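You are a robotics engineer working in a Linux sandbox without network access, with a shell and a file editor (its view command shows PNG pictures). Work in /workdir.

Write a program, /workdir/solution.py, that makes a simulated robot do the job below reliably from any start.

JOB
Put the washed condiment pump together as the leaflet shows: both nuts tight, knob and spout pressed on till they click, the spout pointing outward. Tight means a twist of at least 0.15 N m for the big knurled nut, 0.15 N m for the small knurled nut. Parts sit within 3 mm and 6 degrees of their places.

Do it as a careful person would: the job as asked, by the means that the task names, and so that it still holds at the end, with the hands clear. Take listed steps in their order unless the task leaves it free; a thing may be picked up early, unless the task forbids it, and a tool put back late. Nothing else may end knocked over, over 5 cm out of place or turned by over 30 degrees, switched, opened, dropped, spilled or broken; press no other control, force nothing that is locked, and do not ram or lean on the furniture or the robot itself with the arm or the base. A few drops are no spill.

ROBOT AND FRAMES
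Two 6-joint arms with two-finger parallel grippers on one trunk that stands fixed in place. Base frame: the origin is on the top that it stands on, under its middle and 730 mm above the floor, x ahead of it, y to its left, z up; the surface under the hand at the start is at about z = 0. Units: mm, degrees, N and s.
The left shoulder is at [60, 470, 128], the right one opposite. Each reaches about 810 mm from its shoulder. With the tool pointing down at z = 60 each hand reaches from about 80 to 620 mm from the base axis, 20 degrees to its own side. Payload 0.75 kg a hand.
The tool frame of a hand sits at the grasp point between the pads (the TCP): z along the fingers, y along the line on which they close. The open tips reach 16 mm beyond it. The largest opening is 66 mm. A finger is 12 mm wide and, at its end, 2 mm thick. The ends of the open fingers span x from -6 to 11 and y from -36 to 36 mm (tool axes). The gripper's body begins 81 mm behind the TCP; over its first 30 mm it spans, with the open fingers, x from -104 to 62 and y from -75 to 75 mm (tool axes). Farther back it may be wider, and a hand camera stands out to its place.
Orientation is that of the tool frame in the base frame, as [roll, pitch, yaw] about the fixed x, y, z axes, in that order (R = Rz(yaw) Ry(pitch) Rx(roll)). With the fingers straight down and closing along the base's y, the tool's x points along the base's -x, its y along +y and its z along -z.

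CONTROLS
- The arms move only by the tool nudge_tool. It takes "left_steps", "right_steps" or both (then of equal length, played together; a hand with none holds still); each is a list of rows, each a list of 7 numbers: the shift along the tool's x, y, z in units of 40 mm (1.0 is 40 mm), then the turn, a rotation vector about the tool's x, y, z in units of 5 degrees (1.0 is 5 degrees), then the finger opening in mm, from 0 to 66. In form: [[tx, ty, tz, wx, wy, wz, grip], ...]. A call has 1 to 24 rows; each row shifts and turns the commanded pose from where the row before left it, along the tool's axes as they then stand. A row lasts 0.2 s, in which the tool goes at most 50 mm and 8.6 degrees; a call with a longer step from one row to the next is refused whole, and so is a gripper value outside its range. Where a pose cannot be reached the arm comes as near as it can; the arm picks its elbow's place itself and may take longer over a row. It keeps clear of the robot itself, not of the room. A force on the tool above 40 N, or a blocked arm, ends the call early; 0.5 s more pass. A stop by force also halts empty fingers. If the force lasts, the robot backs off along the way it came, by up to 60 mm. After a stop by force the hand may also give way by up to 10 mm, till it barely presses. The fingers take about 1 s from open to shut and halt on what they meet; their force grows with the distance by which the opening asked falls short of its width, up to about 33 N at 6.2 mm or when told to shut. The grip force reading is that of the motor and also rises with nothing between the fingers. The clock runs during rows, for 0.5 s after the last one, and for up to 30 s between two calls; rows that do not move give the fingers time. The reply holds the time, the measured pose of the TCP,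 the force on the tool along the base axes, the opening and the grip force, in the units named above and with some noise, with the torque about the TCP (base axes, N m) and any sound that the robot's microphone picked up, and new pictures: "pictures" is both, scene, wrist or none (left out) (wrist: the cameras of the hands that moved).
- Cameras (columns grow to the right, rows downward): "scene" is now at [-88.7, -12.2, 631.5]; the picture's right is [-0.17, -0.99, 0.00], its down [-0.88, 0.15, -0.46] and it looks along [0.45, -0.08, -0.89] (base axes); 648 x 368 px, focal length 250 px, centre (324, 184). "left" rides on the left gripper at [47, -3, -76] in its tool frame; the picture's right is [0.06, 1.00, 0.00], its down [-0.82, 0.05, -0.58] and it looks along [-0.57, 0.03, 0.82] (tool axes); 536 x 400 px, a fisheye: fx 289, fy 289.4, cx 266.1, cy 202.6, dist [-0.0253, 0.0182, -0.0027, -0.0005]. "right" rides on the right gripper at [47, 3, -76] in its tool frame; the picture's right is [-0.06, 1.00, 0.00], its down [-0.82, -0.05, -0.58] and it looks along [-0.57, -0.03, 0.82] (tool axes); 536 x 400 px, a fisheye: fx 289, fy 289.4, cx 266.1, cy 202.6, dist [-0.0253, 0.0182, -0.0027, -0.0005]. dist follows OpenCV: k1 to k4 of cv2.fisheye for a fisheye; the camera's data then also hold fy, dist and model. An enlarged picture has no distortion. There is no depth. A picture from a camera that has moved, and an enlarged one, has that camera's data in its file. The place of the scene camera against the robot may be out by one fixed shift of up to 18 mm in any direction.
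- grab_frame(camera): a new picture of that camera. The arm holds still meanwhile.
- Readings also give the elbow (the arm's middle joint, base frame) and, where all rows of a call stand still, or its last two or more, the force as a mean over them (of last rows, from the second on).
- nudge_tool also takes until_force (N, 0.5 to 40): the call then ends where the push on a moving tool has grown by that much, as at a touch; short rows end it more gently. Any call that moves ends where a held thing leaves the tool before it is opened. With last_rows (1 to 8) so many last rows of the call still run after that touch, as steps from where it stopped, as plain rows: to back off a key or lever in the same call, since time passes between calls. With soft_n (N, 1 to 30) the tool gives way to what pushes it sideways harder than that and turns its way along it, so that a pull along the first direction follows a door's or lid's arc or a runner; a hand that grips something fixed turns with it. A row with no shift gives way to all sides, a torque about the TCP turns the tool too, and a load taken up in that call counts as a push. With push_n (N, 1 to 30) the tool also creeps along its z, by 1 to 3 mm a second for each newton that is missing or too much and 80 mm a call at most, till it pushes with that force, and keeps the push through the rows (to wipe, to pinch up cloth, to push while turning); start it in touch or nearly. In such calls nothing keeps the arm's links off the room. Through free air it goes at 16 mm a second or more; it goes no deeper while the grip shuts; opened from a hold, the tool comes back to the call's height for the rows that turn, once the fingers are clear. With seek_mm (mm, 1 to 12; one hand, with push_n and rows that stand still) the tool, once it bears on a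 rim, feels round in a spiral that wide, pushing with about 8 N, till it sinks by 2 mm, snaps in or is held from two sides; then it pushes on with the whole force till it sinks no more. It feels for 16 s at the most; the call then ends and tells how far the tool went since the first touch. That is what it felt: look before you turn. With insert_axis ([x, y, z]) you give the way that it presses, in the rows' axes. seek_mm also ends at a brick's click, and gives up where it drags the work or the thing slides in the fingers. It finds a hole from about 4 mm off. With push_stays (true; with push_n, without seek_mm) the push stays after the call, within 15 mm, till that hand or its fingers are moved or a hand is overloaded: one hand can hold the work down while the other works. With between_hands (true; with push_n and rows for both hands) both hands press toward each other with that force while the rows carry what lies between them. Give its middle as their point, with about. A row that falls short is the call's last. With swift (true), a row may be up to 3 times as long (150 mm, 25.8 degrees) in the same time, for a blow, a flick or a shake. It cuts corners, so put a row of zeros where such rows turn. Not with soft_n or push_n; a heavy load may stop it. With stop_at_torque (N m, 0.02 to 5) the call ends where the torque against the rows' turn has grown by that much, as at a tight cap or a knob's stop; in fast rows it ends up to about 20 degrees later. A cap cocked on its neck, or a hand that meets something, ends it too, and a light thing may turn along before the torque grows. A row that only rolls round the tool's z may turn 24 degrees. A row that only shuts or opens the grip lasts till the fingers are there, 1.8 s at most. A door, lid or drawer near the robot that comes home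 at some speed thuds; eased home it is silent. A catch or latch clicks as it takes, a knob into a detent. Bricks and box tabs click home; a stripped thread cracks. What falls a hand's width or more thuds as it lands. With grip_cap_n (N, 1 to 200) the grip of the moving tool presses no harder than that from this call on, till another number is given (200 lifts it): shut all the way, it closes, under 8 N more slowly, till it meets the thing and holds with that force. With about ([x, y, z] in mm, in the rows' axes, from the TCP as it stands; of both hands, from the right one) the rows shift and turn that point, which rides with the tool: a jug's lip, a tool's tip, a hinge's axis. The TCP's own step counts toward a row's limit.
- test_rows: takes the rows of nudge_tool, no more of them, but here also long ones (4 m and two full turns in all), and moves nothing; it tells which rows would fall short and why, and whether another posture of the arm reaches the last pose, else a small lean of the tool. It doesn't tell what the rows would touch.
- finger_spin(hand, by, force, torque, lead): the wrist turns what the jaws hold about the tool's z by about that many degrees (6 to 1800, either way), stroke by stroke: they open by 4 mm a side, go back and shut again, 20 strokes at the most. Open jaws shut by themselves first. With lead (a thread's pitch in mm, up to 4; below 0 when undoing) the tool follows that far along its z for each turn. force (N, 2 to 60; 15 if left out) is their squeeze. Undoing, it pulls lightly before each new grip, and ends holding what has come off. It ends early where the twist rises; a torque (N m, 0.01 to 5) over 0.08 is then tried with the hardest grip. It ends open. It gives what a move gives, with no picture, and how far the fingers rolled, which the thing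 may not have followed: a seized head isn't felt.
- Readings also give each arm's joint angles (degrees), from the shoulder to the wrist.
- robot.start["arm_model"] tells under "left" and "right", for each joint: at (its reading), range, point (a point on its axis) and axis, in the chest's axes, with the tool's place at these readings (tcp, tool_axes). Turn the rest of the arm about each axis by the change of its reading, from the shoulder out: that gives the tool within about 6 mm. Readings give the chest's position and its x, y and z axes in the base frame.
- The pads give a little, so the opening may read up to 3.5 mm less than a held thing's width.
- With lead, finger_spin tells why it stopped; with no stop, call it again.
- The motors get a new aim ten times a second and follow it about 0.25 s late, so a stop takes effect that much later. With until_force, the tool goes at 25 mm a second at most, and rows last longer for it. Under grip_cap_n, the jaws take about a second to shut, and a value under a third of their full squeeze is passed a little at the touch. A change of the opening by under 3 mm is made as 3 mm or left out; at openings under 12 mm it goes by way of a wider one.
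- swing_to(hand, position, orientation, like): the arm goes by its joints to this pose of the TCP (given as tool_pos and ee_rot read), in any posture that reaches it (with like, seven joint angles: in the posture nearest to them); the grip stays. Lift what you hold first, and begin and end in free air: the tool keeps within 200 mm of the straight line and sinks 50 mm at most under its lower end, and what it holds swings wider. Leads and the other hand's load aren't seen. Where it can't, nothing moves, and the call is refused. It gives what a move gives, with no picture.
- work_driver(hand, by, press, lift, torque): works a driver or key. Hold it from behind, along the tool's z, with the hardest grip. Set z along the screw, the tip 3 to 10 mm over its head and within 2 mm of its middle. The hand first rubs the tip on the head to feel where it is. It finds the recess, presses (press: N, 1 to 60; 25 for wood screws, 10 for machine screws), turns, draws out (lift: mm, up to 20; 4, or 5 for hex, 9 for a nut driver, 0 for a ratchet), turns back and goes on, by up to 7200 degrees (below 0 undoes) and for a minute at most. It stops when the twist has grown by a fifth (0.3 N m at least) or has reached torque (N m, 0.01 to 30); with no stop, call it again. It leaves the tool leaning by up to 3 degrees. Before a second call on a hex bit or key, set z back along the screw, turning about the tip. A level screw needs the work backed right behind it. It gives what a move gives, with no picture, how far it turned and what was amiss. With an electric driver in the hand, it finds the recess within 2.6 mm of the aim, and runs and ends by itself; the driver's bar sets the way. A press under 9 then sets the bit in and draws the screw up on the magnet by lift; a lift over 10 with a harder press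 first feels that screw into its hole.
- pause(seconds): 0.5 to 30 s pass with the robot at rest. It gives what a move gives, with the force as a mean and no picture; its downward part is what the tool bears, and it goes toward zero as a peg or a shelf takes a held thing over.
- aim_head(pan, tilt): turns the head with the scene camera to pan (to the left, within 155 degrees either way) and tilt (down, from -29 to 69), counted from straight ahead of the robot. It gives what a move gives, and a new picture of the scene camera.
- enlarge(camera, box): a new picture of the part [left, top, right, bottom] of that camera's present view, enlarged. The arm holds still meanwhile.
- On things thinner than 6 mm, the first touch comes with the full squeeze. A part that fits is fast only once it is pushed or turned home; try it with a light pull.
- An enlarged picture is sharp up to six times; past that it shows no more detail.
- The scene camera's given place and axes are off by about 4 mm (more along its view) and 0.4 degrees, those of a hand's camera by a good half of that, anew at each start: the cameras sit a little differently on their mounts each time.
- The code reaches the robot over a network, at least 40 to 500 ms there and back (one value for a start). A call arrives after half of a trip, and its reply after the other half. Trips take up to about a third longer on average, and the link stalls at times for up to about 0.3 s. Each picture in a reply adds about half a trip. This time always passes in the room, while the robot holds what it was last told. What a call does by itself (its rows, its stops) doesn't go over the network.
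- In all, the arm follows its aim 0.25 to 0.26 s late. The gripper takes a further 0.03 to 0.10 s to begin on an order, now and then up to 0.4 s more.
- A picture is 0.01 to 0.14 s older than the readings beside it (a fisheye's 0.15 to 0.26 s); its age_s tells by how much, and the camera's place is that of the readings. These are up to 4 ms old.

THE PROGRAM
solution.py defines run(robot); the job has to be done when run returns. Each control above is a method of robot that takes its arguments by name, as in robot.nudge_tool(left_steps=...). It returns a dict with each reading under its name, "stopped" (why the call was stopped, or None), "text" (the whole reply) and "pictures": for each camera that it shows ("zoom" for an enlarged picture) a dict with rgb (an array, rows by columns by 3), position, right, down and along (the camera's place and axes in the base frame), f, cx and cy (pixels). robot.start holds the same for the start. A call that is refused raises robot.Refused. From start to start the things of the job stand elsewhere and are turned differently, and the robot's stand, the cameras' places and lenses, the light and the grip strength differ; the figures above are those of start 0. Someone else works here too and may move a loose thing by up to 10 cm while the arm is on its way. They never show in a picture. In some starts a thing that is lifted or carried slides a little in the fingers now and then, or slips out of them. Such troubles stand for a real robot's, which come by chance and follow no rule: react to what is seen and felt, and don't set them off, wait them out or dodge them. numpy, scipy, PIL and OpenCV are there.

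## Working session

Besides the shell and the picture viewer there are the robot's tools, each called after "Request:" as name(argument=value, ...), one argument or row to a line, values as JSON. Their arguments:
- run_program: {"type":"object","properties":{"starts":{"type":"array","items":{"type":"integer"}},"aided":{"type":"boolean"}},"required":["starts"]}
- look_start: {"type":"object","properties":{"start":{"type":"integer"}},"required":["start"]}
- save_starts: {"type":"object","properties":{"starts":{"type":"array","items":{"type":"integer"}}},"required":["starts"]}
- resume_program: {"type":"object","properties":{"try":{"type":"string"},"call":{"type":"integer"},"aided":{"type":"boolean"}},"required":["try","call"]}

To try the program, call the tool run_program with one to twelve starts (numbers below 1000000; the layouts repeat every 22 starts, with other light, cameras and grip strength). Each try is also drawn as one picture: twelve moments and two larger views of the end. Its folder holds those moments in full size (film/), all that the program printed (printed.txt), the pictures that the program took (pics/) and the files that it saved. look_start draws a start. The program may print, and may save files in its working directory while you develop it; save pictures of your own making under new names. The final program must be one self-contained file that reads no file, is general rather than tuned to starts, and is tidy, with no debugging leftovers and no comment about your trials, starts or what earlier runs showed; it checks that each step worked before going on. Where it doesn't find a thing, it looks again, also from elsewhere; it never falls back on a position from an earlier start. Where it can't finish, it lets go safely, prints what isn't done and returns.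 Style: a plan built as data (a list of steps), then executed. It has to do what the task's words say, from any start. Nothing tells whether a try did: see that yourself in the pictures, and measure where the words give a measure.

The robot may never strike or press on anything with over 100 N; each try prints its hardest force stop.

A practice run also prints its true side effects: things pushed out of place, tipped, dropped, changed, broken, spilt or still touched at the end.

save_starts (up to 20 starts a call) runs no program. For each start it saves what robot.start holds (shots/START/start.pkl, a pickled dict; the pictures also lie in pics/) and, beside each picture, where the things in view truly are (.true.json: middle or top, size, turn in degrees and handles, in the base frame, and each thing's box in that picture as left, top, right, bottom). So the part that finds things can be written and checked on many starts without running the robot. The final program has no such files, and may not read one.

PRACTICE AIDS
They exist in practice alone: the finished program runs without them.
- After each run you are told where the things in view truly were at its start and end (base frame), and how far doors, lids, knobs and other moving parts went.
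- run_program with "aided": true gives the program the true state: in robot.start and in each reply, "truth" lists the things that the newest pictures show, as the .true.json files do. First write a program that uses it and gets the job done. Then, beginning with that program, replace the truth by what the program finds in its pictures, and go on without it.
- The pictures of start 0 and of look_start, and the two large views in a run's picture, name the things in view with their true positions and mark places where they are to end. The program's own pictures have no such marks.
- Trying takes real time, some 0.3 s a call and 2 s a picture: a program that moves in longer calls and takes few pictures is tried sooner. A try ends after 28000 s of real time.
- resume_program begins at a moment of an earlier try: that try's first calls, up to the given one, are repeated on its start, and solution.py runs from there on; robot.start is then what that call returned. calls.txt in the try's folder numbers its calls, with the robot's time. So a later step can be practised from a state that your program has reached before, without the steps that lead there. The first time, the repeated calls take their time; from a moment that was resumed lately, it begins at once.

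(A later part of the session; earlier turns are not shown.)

View /workdir/pics/a.png

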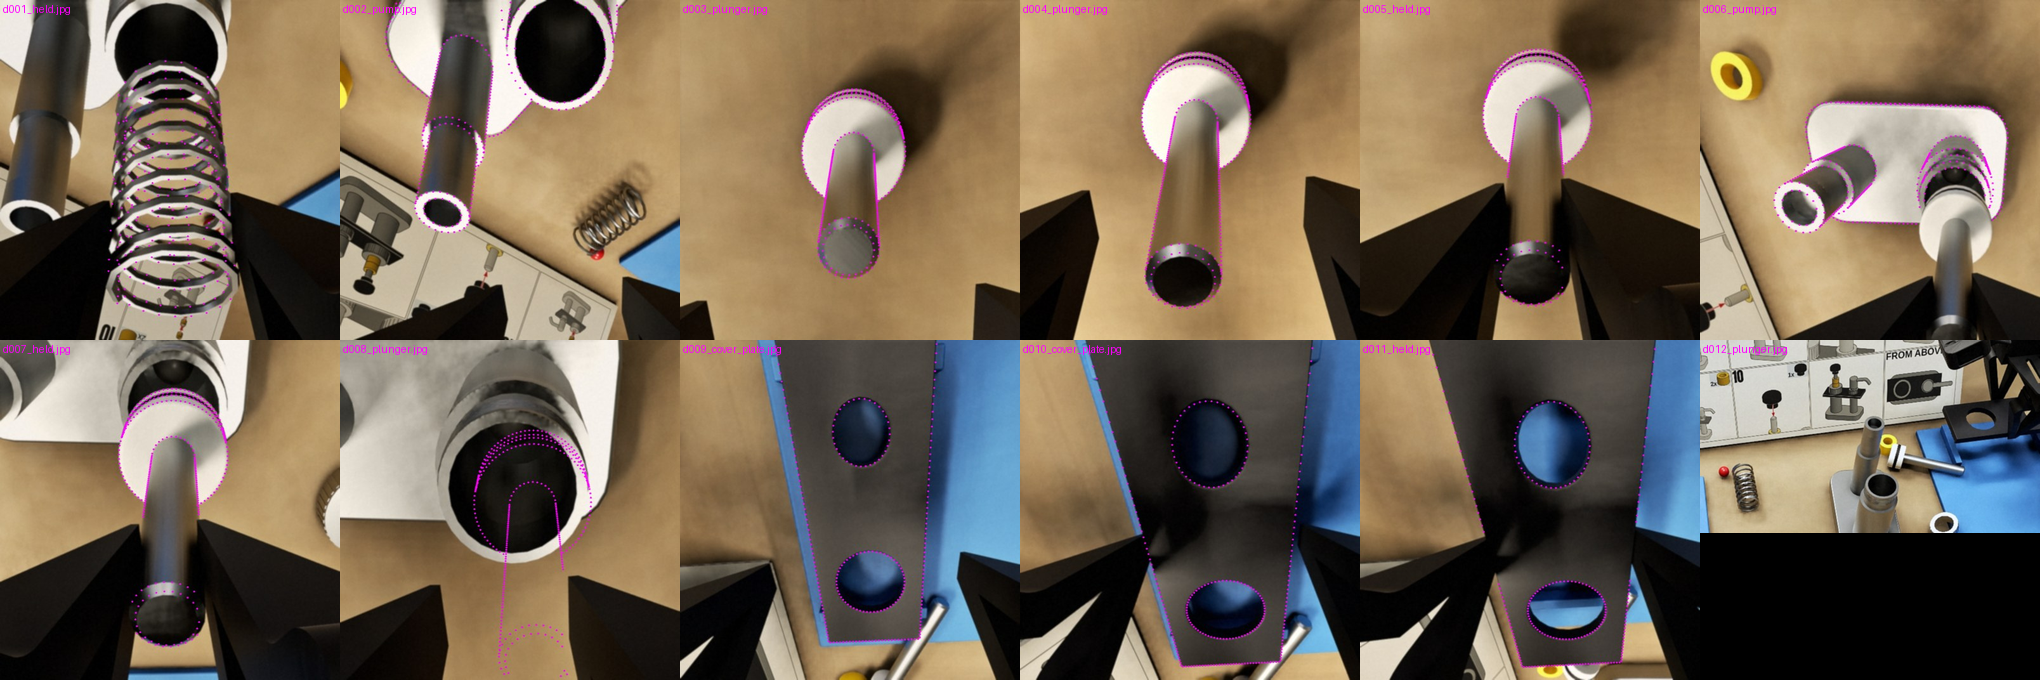

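```bash
cd /workdir; ls; ls src dev runs; wc -l src/* dev/*.py
```

```text
dev
pics
runs
shots
solution.py
src
start0
dev:
__pycache__
arm0.py
base.py
build.py
camT.pkl
dbg.py
known.py
lib.py
models.py
mont.py
p.pkl
p1.py
p2.py
p3.py
plot.py
show.sh
t1.py
t10.py
t11.py
t12.py
t13.py
t14.py
t15.py
t16.py
t17.py
t18.py
t19.py
t2.py
t20.py
t21.py
t22.py
t3.py
t4.py
t5.py
t6.py
t7.py
t8.py
t9.py

runs:
002_start0
003_start1
003_start18
003_start2
004_start0
005_start0
006_start0
006_start2
006_start4
007_start0
007_start1
007_start2
007_start3
007_start4
007_start5
007_start6
007_start7
007_start8
007_start9
008_start10
008_start11
008_start12
008_start13
008_start14
008_start15
008_start16
008_start17
008_start18
008_start19
009_start0
010_start0
011_start0
012_start0
012_start5
013_start0
013_start5
014_start0
015_start0
016_start0
017_start0
018_start0
019_start0
020_start0

src:
10_geom.py
20_shapes.py
30_vision.py
40_chain.py
45_parts.py
50_arm.py
  105 src/10_geom.py
  270 src/20_shapes.py
  201 src/30_vision.py
   64 src/40_chain.py
   74 src/45_parts.py
  195 src/50_arm.py
   32 dev/arm0.py
   35 dev/base.py
    4 dev/build.py
   26 dev/dbg.py
   38 dev/known.py
   44 dev/lib.py
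   95 dev/models.py
   15 dev/mont.py
   43 dev/p1.py
   75 dev/p2.py
   12 dev/p3.py
   11 dev/plot.py
    5 dev/t1.py
   15 dev/t10.py
   18 dev/t11.py
   38 dev/t12.py
   14 dev/t13.py
   38 dev/t14.py
   14 dev/t15.py
    5 dev/t16.py
   21 dev/t17.py
   18 dev/t18.py
   11 dev/t19.py
   19 dev/t2.py
   13 dev/t20.py
   21 dev/t21.py
    6 dev/t22.py
   19 dev/t3.py
   16 dev/t4.py
   37 dev/t5.py
    9 dev/t6.py
    4 dev/t7.py
   10 dev/t8.py
   28 dev/t9.py
 1718 total
```

```bash
cd /workdir; cat src/10_geom.py src/20_shapes.py src/30_vision.py
```

```text
import copy
import functools
import itertools
from collections import namedtuple

import cv2
import numpy as np
from scipy import ndimage
from scipy.spatial import ConvexHull, cKDTree
from scipy.spatial.transform import Rotation


class Setback(Exception):
    """A try went wrong; the message says how."""


# ---------------------------------------------------------------------------
# Geometry. Lengths are in mm, angles in degrees, poses are 4 x 4 matrices.
# ---------------------------------------------------------------------------

X, Y, Z = np.eye(3)
norm = np.linalg.norm


def vec(*values):
    return np.array(values, float)


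def unit(v):
    return v / np.maximum(norm(v, axis=-1, keepdims=True), 1e-12)


def turn(rotvec):
    return Rotation.from_rotvec(np.radians(rotvec)).as_matrix()


def rotvec_of(R):
    return np.degrees(Rotation.from_matrix(R).as_rotvec())


def angle_between(a, b):
    return np.degrees(np.arctan2(norm(np.cross(a, b)), np.dot(a, b)))


def turn_onto(a, b):
    """The shortest rotation that takes direction a to direction b."""
    return turn(unit(np.cross(a, b)) * angle_between(a, b))


def heading(degrees):
    return vec(np.cos(np.radians(degrees)), np.sin(np.radians(degrees)), 0)


def bearing(v):
    return np.degrees(np.arctan2(v[1], v[0]))


def wrap(degrees):
    return (degrees + 180) % 360 - 180


def frame(p=(0, 0, 0), R=None):
    T = np.eye(4)
    T[:3, 3] = p
    if R is not None:
        T[:3, :3] = R
    return T


def inverse(T):
    return frame(-T[:3, :3].T @ T[:3, 3], T[:3, :3].T)


def apply(T, points):
    return np.asarray(points, float) @ T[:3, :3].T + T[:3, 3]


def shifted(T, v):
    return frame(T[:3, 3] + v, T[:3, :3])


def about(pivot, R):
    """The motion that turns space by R round a point."""
    return frame(pivot - R @ pivot, R)


def motion(x, pivot):
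    """The motion given by a shift x[:3] and a rotation vector x[3:] round a point."""
    return shifted(about(pivot, turn(x[3:])), x[:3])


def difference(A, B):
    """Shift and rotation vector, in base axes, that take pose B to pose A."""
    return np.r_[A[:3, 3] - B[:3, 3], rotvec_of(A[:3, :3] @ B[:3, :3].T)]


def between(A, B, share):
    d = difference(B, A) * share
    return frame(A[:3, 3] + d[:3], turn(d[3:]) @ A[:3, :3])


def spread(*sigmas):
    return np.diag(np.square(np.array(sigmas, float)))


# ---------------------------------------------------------------------------
# Shapes. Each tells which of its edges an eye sees and which points it hides.
# ---------------------------------------------------------------------------

SKIN = 0.2


def circle(radius, step):
    count = int(np.clip(2 * np.pi * radius / step, 10, 120))
    a = np.arange(count) * 2 * np.pi / count
    c, s, o = np.cos(a), np.sin(a), np.zeros(count)
    return np.c_[c, s, o], np.c_[-s, c, o]


def segment(a, b, step):
    count = int(np.clip(round(norm(b - a) / step), 1, 60))
    share = (np.arange(count)[:, None] + 0.5) / count
    return a + share * (b - a), np.tile(unit(b - a), (count, 1))


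def joined(pieces):
    if not pieces:
        return np.zeros((0, 3)), np.zeros((0, 3))
    return tuple(np.concatenate(column) for column in zip(*pieces))


def clipped(normals, offsets, points, eye):
    """The stretch of each line of sight that lies inside a set of half-spaces."""
    height = points @ normals.T - offsets
    rate = (eye - points) @ normals.T
    rate = np.where(np.abs(rate) < 1e-9, 1e-9, rate)
    t = -height / rate
    return np.where(rate < 0, t, 0).max(1, initial=0), np.where(rate > 0, t, 1).min(1, initial=1)


class Lathe:
    """A convex turned solid. profile: (radius, height) from the foot up; rings:
    (radius, height, facing) of further circles on its top (1), foot (-1) or side (0)."""

    def __init__(self, profile, rings=(), place=None, rims=(True, True)):
        self.profile = np.array(profile, float)
        self.rings, self.rims = rings, rims
        self.place = np.eye(4) if place is None else place
        self.back = inverse(self.place)
        d = np.diff(self.profile, axis=0)
        self.faces = np.vstack([(0, -1), unit(np.c_[d[:, 1], -d[:, 0]]), (0, 1)])
        self.radius = self.profile[:, 0].max()
        self.low, self.high = self.profile[0, 1], self.profile[-1, 1]

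    def edges(self, eye, step):
        eye = apply(self.back, eye)
        pieces = []
        last = len(self.profile) - 1
        for i, (r, z) in enumerate(self.profile):
            if (i == 0 and not self.rims[0]) or (i == last and not self.rims[1]):
                continue
            out, along = circle(r, step)
            pair = self.faces[i:i + 2]
            front = np.outer(out @ eye - r, pair[:, 0]) + (eye[2] - z) * pair[:, 1] > 0
            sharp = pair[0] @ pair[1] < 0.8
            seen = front.any(1) if sharp else front[:, 0] != front[:, 1]
            pieces.append(((out * r + z * Z)[seen], along[seen]))
        for (r0, z0), (r1, z1), (nr, nz) in zip(self.profile, self.profile[1:], self.faces[1:]):
            cosine = (r0 - nz * (eye[2] - z0) / max(nr, 1e-6)) / max(np.hypot(*eye[:2]), 1e-6)
            if abs(cosine) < 1 and np.hypot(r1 - r0, z1 - z0) > 0.4 * step:
                for side in (1, -1):
                    out = heading(bearing(eye) + side * np.degrees(np.arccos(cosine)))
                    pieces.append(segment(out * r0 + z0 * Z, out * r1 + z1 * Z, step))
        for r, z, facing in self.rings:
            out, along = circle(r, step)
            seen = np.full(len(out), (eye[2] - z) * facing > 0) if facing else out @ eye > r
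            pieces.append(((out * r + z * Z)[seen], along[seen]))
        points, tangents = joined(pieces)
        return apply(self.place, points), tangents @ self.place[:3, :3].T

    def hides(self, points, eye, grow=0.0):
        points, eye = apply(self.back, points), apply(self.back, eye)
        grow -= SKIN
        t0, t1 = clipped(np.array([Z, -Z]), vec(self.high + grow, grow - self.low), points, eye)
        p, d = points[:, :2], (eye - points)[:, :2]
        a = np.maximum((d * d).sum(1), 1e-9)
        b = (p * d).sum(1)
        disc = b * b - a * ((p * p).sum(1) - (self.radius + grow) ** 2)
        root = np.sqrt(np.maximum(disc, 0))
        return (disc > 0) & (np.maximum(t0, (-b - root) / a) < np.minimum(t1, (-b + root) / a))

    def beads(self):
        """Points that stand for the solid's surface in clearance tests."""
        heights = np.linspace(self.low, self.high, int((self.high - self.low) / 7) + 2)
        ring = circle(self.radius, 7)[0] * self.radius
        lids = [ring * share + z * Z for z in (self.low, self.high) for share in (0.5,) if self.radius > 10]
        return apply(self.place, np.concatenate([ring + z * Z for z in heights] + lids))


def drum(radius, low, high, **more):
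    return Lathe([(radius, low), (radius, high)], **more)


def pipe(a, b, radius, **more):
    a, b = np.array(a, float), np.array(b, float)
    return drum(radius, 0, norm(b - a), place=frame(a, turn_onto(Z, b - a)), **more)


class Ball:
    def __init__(self, radius):
        self.radius, self.centre = radius, radius * Z

    def edges(self, eye, step):
        d = eye - self.centre
        sine = self.radius / norm(d)
        out, along = circle(self.radius, step)
        R = turn_onto(Z, d)
        return self.centre + self.radius * (out * np.sqrt(1 - sine ** 2) + sine * Z) @ R.T, along @ R.T

    def hides(self, points, eye, grow=0.0):
        d = unit(eye - points)
        ahead = np.maximum(((self.centre - points) * d).sum(1), 0)
        return norm(points + ahead[:, None] * d - self.centre, axis=1) < self.radius + grow - SKIN

    def beads(self):
        return np.vstack([circle(self.radius, 7)[0] * self.radius + self.centre, 0 * Z, 2 * self.centre])


class Slab:
    """An upright prism on a convex outline (anticlockwise); holes: (x, y, radius)."""

    def __init__(self, outline, low, high, holes=()):
        self.corners = np.c_[np.array(outline, float), np.zeros(len(outline))]
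        self.ends = np.roll(self.corners, -1, axis=0)
        self.sides = unit(np.cross(self.ends - self.corners, Z))
        self.low, self.high, self.holes = low, high, holes
        self.normals = np.vstack([self.sides, Z, -Z])
        self.offsets = np.r_[(self.sides * self.corners).sum(1), high, -low]

    def edges(self, eye, step):
        pieces = []
        front = self.normals @ eye > self.offsets
        for z, face in ((self.high, front[-2]), (self.low, front[-1])):
            for a, b, side in zip(self.corners, self.ends, front):
                if face or side:
                    pieces.append(segment(a + z * Z, b + z * Z, step))
            for x, y, r in self.holes if face else ():
                out, along = circle(r, step)
                pieces.append((out * r + (x, y, z), along))
        return joined(pieces)

    def hides(self, points, eye, grow=0.0):
        t0, t1 = clipped(self.normals, self.offsets + grow - SKIN, points, eye)
        return t0 < t1

    def beads(self):
        rim = np.concatenate([segment(a, b, 7)[0] for a, b in zip(self.corners, self.ends)])
        grid = np.array(list(itertools.product(*map(np.arange, rim.min(0)[:2], rim.max(0)[:2], (9, 9)), [0])))
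        inner = grid[(grid @ self.sides.T < self.offsets[:-2] - 3).all(1)]
        for x, y, r in self.holes:
            inner = inner[norm(inner - (x, y, 0), axis=1) > r]
        return np.concatenate([inner + self.high * Z, rim + self.high * Z, rim + self.low * Z])


class Hull:
    """The convex hull of some corners."""

    def __init__(self, corners):
        self.corners = np.array(corners, float)
        hull = ConvexHull(self.corners)
        self.normals, self.offsets = hull.equations[:, :3], -hull.equations[:, 3]
        self.creases = [(i, j, np.intersect1d(hull.simplices[i], hull.simplices[j]))
                        for i, row in enumerate(hull.neighbors) for j in row if i < j]

    def edges(self, eye, step):
        front = self.normals @ eye > self.offsets
        return joined([segment(*self.corners[ends], step) for i, j, ends in self.creases if front[i] != front[j]])

    def hides(self, points, eye, grow=0.0):
        t0, t1 = clipped(self.normals, self.offsets + grow - SKIN, points, eye)
        return t0 < t1

    def beads(self):
        return self.corners


def block(*spans):
    return Hull(list(itertools.product(*spans)))


class Coil:
    """A round wire wound through the given heights, so many of them to a turn."""

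    def __init__(self, radius, wire, heights, per_turn):
        self.wire, self.heights = wire, heights
        self.turns = np.arange(len(heights)) / per_turn
        self.path = np.c_[radius * np.cos(2 * np.pi * self.turns), radius * np.sin(2 * np.pi * self.turns), heights]
        self.along = unit(np.gradient(self.path, axis=0))
        self.envelope = drum(radius + wire, heights[0] - wire, heights[-1] + wire)

    def edges(self, eye, step):
        every = max(1, int(step / 1.5))
        path, along = (np.tile(values[::every], (2, 1)) for values in (self.path, self.along))
        way = eye - path
        points = path + self.wire * unit(np.cross(along, way)) * np.repeat((1, -1), len(path) // 2)[:, None]
        ahead = -2 * (path * way)[:, :2].sum(1) / np.maximum((way[:, :2] ** 2).sum(1), 1e-9)
        crossing = points + ahead[:, None] * way
        turns = (np.arctan2(crossing[:, 1], crossing[:, 0]) / (2 * np.pi) % 1)[:, None] + np.arange(self.turns[-1])
        gap = np.abs(np.interp(turns, self.turns, self.heights) - crossing[:, 2:]).min(1)
        seen = (ahead < 0) | (gap * norm(unit(way)[:, :2], axis=1) > self.wire)
        return points[seen], along[seen]

    def hides(self, points, eye, grow=0.0):
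        return self.envelope.hides(points, eye, grow)

    def beads(self):
        return self.envelope.beads()


def oblong(length, width, corner=0.0):
    outline = []
    for quarter, (sx, sy) in enumerate(((1, 1), (-1, 1), (-1, -1), (1, -1))):
        centre = vec(sx * (length / 2 - corner), sy * (width / 2 - corner))
        for a in np.linspace(0, 90, 6) if corner else (0,):
            outline.append(centre + corner * heading(90 * quarter + a)[:2])
    return outline


class Thing:
    """Shapes at a pose in the base frame. doubt is the pose's covariance round its middle."""

    def __init__(self, name, shapes, T=None):
        self.name, self.shapes = name, shapes
        self.T = np.eye(4) if T is None else T
        self.doubt = spread(1, 1, 1, 1, 1, 1)
        self.cloud = np.concatenate([shape.beads() for shape in shapes])
        self.centre = (self.cloud.min(0) + self.cloud.max(0)) / 2
        self.radius = norm(self.cloud - self.centre, axis=1).max()

    @property
    def middle(self):
        return apply(self.T, self.centre)

    @property
    def axis(self):
        return self.T[:3, 2]

    def at(self, T):
        other = copy.copy(self)
        other.T = T
        return other

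    def moved(self, move):
        return self.at(move @ self.T)

    def beads(self):
        return apply(self.T, self.cloud)

    def edges(self, eye, step):
        eye = apply(inverse(self.T), eye)
        pieces = [shape.edges(eye, step) for shape in self.shapes]
        points, tangents = joined(pieces)
        if len(pieces) > 1:
            owner = np.repeat(np.arange(len(pieces)), [len(piece[0]) for piece in pieces])
            hidden = np.any([shape.hides(points, eye) & (owner != i) for i, shape in enumerate(self.shapes)], axis=0)
            points, tangents = points[~hidden], tangents[~hidden]
        return apply(self.T, points), tangents @ self.T[:3, :3].T

    def hides(self, points, eye, grow=0.0):
        hidden = norm(np.cross(self.middle - eye, unit(points - eye)), axis=1) < self.radius + grow + 2
        if hidden.any():
            back = inverse(self.T)
            points, eye = apply(back, points[hidden]), apply(back, eye)
            hidden[hidden] = np.any([shape.hides(points, eye, grow) for shape in self.shapes], axis=0)
        return hidden
# ---------------------------------------------------------------------------
# Pictures, and fitting shapes to their edges.
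# ---------------------------------------------------------------------------

Fit = namedtuple("Fit", "move share count information")


def doubled(normals):
    return np.c_[normals[:, 0] ** 2 - normals[:, 1] ** 2, 2 * normals.prod(1)].astype(np.float32)


class View:
    """A picture with its lens and its camera's pose."""

    def __init__(self, picture, T=None):
        self.image = cv2.GaussianBlur(picture["rgb"].astype(np.float32), (0, 0), 0.8)
        self.size = vec(*self.image.shape[1::-1])
        self.focal = vec(picture["f"], picture.get("fy", picture["f"]))
        self.centre = vec(picture["cx"], picture["cy"]) - 0.5
        self.dist = picture.get("dist")
        axes = np.c_[picture["right"], picture["down"], picture["along"]]
        self.told = frame(picture["position"], Rotation.from_matrix(axes).as_matrix())
        self.T = self.told if T is None else T
        self.fields = {}

    @property
    def eye(self):
        return self.T[:3, 3]

    def project(self, points):
        p = (np.atleast_2d(points) - self.eye) @ self.T[:3, :3]
        if self.dist is None:
            return p[:, :2] / np.maximum(p[:, 2:], 1e-3) * self.focal + self.centre
        r = np.maximum(norm(p[:, :2], axis=1), 1e-9)
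        theta = np.arctan2(r, p[:, 2])
        bent = theta * np.polyval([*self.dist[::-1], 1], np.minimum(theta, 1.3) ** 2)
        return p[:, :2] * (bent / r)[:, None] * self.focal + self.centre

    def rays(self, pixels):
        p = (np.atleast_2d(pixels) - self.centre) / self.focal
        if self.dist is not None:
            bent = theta = np.maximum(norm(p, axis=1), 1e-9)
            for _ in range(4):
                theta = bent / np.polyval([*self.dist[::-1], 1], theta ** 2)
            p = p * (np.tan(theta) / bent)[:, None]
        return unit(np.c_[p, np.ones(len(p))]) @ self.T[:3, :3].T

    def on_level(self, pixels, z):
        d = self.rays(pixels)
        return self.eye + d * ((z - self.eye[2]) / np.minimum(d[:, 2], -1e-3))[:, None]

    def scale(self, point):
        """Pixels per mm at a point."""
        return self.focal[0] / norm(point - self.eye)

    def inside(self, pixels, margin=3):
        return ((pixels >= margin) & (pixels <= self.size - 1 - margin)).all(1)

    def sample(self, pixels, image=None):
        grid = np.atleast_3d(pixels).astype(np.float32) if pixels.ndim > 2 else pixels[None].astype(np.float32)
        values = cv2.remap(self.image if image is None else image, grid, None, cv2.INTER_LINEAR,
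                           borderMode=cv2.BORDER_REPLICATE)
        return values if pixels.ndim > 2 else values[0]

    def outline(self, things, hiders=(), spacing=4.0):
        """Visible edge points of the things: in space, in the picture, and their normals there."""
        pieces = []
        for thing in things:
            points, tangents = thing.edges(self.eye, spacing / self.scale(thing.T[:3, 3]))
            seen = self.inside(self.project(points))
            for other in things:
                if other is not thing:
                    seen &= ~other.hides(points, self.eye)
            for other in hiders:
                seen &= ~other.hides(points, self.eye, 1.0)
            pieces.append((points[seen], tangents[seen]))
        points, tangents = joined(pieces)
        pixels = self.project(points)
        along = self.project(points + 0.1 * tangents) - pixels
        return points, pixels, unit(along)[:, ::-1] * (1, -1)

    def seek_edges(self, pixels, normals, reach):
        """For each point the way along its normal to the likeliest edge, and that edge's weight."""
        k = np.arange(-reach - 1.5, reach + 1.6, 0.5)
        line = pixels[:, None] + k[None, :, None] * normals[:, None]
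        aside = (normals[:, ::-1] * (1.5, -1.5))[:, None]
        strips = [self.sample(line + s * aside) for s in (-1, 0, 1)]
        profile = sum(strips) / 3
        slope = norm(profile[:, 4:] - profile[:, :-4], axis=2) / 2
        sideways = norm(strips[2] - strips[0], axis=2)[:, 3:-3] / 3
        before, here, after = slope[:, :-2], slope[:, 1:-1], slope[:, 2:]
        strength = here / (here + 8.0) * ((here > before) & (here >= after) & (here > 2 * sideways) & (here > 2))
        k = k[3:-3]
        best = np.argmax(strength * np.exp(-0.5 * (k / reach) ** 2), axis=1)
        pick = np.arange(len(pixels)), best
        curve = np.minimum(before[pick] - 2 * here[pick] + after[pick], -1e-6)
        return k[best] + 0.25 * (before[pick] - after[pick]) / curve, strength[pick]

    def field(self, blur):
        """Edge direction (doubled angle) times strength, spread by a blur."""
        if not self.fields:
            gx, gy = (cv2.Sobel(self.image, cv2.CV_32F, *d, scale=1 / 8) for d in ((1, 0), (0, 1)))
            a, b = (gx * gx - gy * gy).sum(2), 2 * (gx * gy).sum(2)
            power = np.hypot(a, b) + 1e-6
            slope, half = np.sqrt(power), np.arctan2(b, a) / 2
            here = np.dstack(np.meshgrid(np.arange(self.size[0]), np.arange(self.size[1])))
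            step = np.dstack([np.cos(half), np.sin(half)])
            crest = (slope >= self.sample(here + step, slope)) & (slope > self.sample(here - step, slope))
            weight = crest * power / (power + 36.0) * (slope > 2.5)
            self.fields[0] = (np.dstack([a, b]) * (weight / power)[..., None]).astype(np.float32)
        if blur not in self.fields:
            wide = cv2.GaussianBlur(self.fields[0], (0, 0), blur) * (2.5 * blur)
            self.fields[blur] = wide / np.maximum(norm(wide, axis=2, keepdims=True), 1)
        return self.fields[blur]

    def slide(self, pixels, normals, reach, blur=1.5):
        """How well an outline lies on edges for each shift within reach: (scores, shifts)."""
        field, stride = self.field(blur), max(1, int(blur))
        reach = int(reach / stride + 1) * stride
        spots = np.round(pixels).astype(int)
        low, high = spots.min(0) - reach, spots.max(0) + reach + 1
        patch = np.zeros((*(high - low)[::-1], 2), np.float32)
        a, b = np.maximum(low, 0), np.minimum(high, self.size.astype(int))
        patch[a[1] - low[1]:b[1] - low[1], a[0] - low[0]:b[0] - low[0]] = field[a[1]:b[1], a[0]:b[0]]
        k = np.arange(-reach, reach + 1, stride)
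        total = np.zeros((len(k), len(k), 2), np.float32)
        for (u, v), d in zip(spots - low - reach, doubled(normals)):
            total += patch[v:v + 2 * reach + 1:stride, u:u + 2 * reach + 1:stride] * d
        return total.sum(2) / len(spots), np.dstack(np.meshgrid(k, k))

    def agreement(self, things, hiders=(), blur=1.5):
        """How well the things' outline lies on edges, from about 0 to 1."""
        _, pixels, normals = self.outline(things, hiders)
        if len(pixels) < 8:
            return 0.0
        return float((self.sample(pixels, self.field(blur)) * doubled(normals)).sum(1).mean())

    def best_shift(self, things, reach, hiders=(), blur=1.5):
        """The shift in the picture that lays the things' outline best on edges, and its score."""
        _, pixels, normals = self.outline(things, hiders, 5.0)
        if len(pixels) < 8:
            return np.zeros(2), 0.0
        scores, shifts = self.slide(pixels, normals, reach, blur)
        best = np.unravel_index(np.argmax(scores), scores.shape)
        return shifts[best].astype(float), float(scores[best])


def fit(things, views, pivot, doubt, start=None, hiders=(), reaches=(6, 4, 3, 2, 1.5, 1.5)):
    """The common motion of the things that lays their edges on those in the views.

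    doubt is the covariance, before looking, of the shift and of the turn round the pivot."""
    prior = np.linalg.inv(doubt)
    x = np.zeros(6) if start is None else np.array(start, float)
    result = Fit(motion(x, pivot), 0.0, 0, np.zeros((6, 6)))
    for reach in reaches:
        move = motion(x, pivot)
        moved = [thing.at(move @ thing.T) for thing in things]
        rows = []
        for view in views:
            points, pixels, normals = view.outline(moved, hiders)
            if len(points):
                slopes = np.stack([((view.project(points + 0.01 * e) - pixels) * normals).sum(1) * 100
                                   for e in (X, Y, Z)], axis=1)
                turning = np.radians(np.cross(points - pivot - x[:3], slopes))
                rows.append((np.c_[slopes, turning], *view.seek_edges(pixels, normals, reach)))
        if not rows:
            return result
        J, gap, strength = (np.concatenate(column) for column in zip(*rows))
        step = np.zeros(6)
        trust = min(1.0, 60 / len(gap)) / 0.3 ** 2
        for _ in range(6):
            weight = trust * strength / (1 + ((gap - J @ step) / (0.25 * reach + 0.1)) ** 2) ** 1.5
            information = J.T @ (J * weight[:, None])
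            step = np.linalg.solve(information + prior, J.T @ (weight * gap) - prior @ x)
        x = np.r_[x[:3] + step[:3], rotvec_of(turn(step[3:]) @ turn(x[3:]))]
        share = np.mean((strength > 0) & (np.abs(gap - J @ step) < 1.0))
        result = Fit(motion(x, pivot), float(share), len(gap), information)
    return result


def sight(things, view, pivot, doubt, hiders=(), rolls=(0,)):
    """Like fit, but it first searches the picture as widely as the doubt asks for."""
    points, pixels, _ = view.outline(things, hiders)
    if len(points) < 8:
        return Fit(np.eye(4), 0.0, 0, np.zeros((6, 6)))
    spot = points[np.argmin(norm(pixels - pixels.mean(0), axis=1))]
    J = np.transpose([view.project(apply(motion(0.01 * e, pivot), spot))[0] - view.project(spot)[0]
                      for e in np.eye(6)]) * 100
    scatter = J @ doubt @ J.T + 0.01 * np.eye(2)
    reach = min(3 * np.sqrt(np.linalg.eigvalsh(scatter)[-1]), 120)
    trials = []
    for roll in rolls:
        spun = about(view.eye, turn(unit(spot - view.eye) * roll))
        shift, score = view.best_shift([thing.moved(spun) for thing in things], reach, hiders, 3 if reach > 25 else 1.5)
        trials.append((score, motion(doubt @ J.T @ np.linalg.solve(scatter, shift), pivot) @ spun))
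    move = max(trials, key=lambda trial: trial[0])[1]
    start = np.r_[apply(move, pivot) - pivot, rotvec_of(move[:3, :3])]
    reaches = [r for r in (12, 9, 6, 4) if r < reach / 3] + [3, 2, 1.5, 1.5]
    return fit(things, [view], pivot, doubt, start, hiders, reaches)
```

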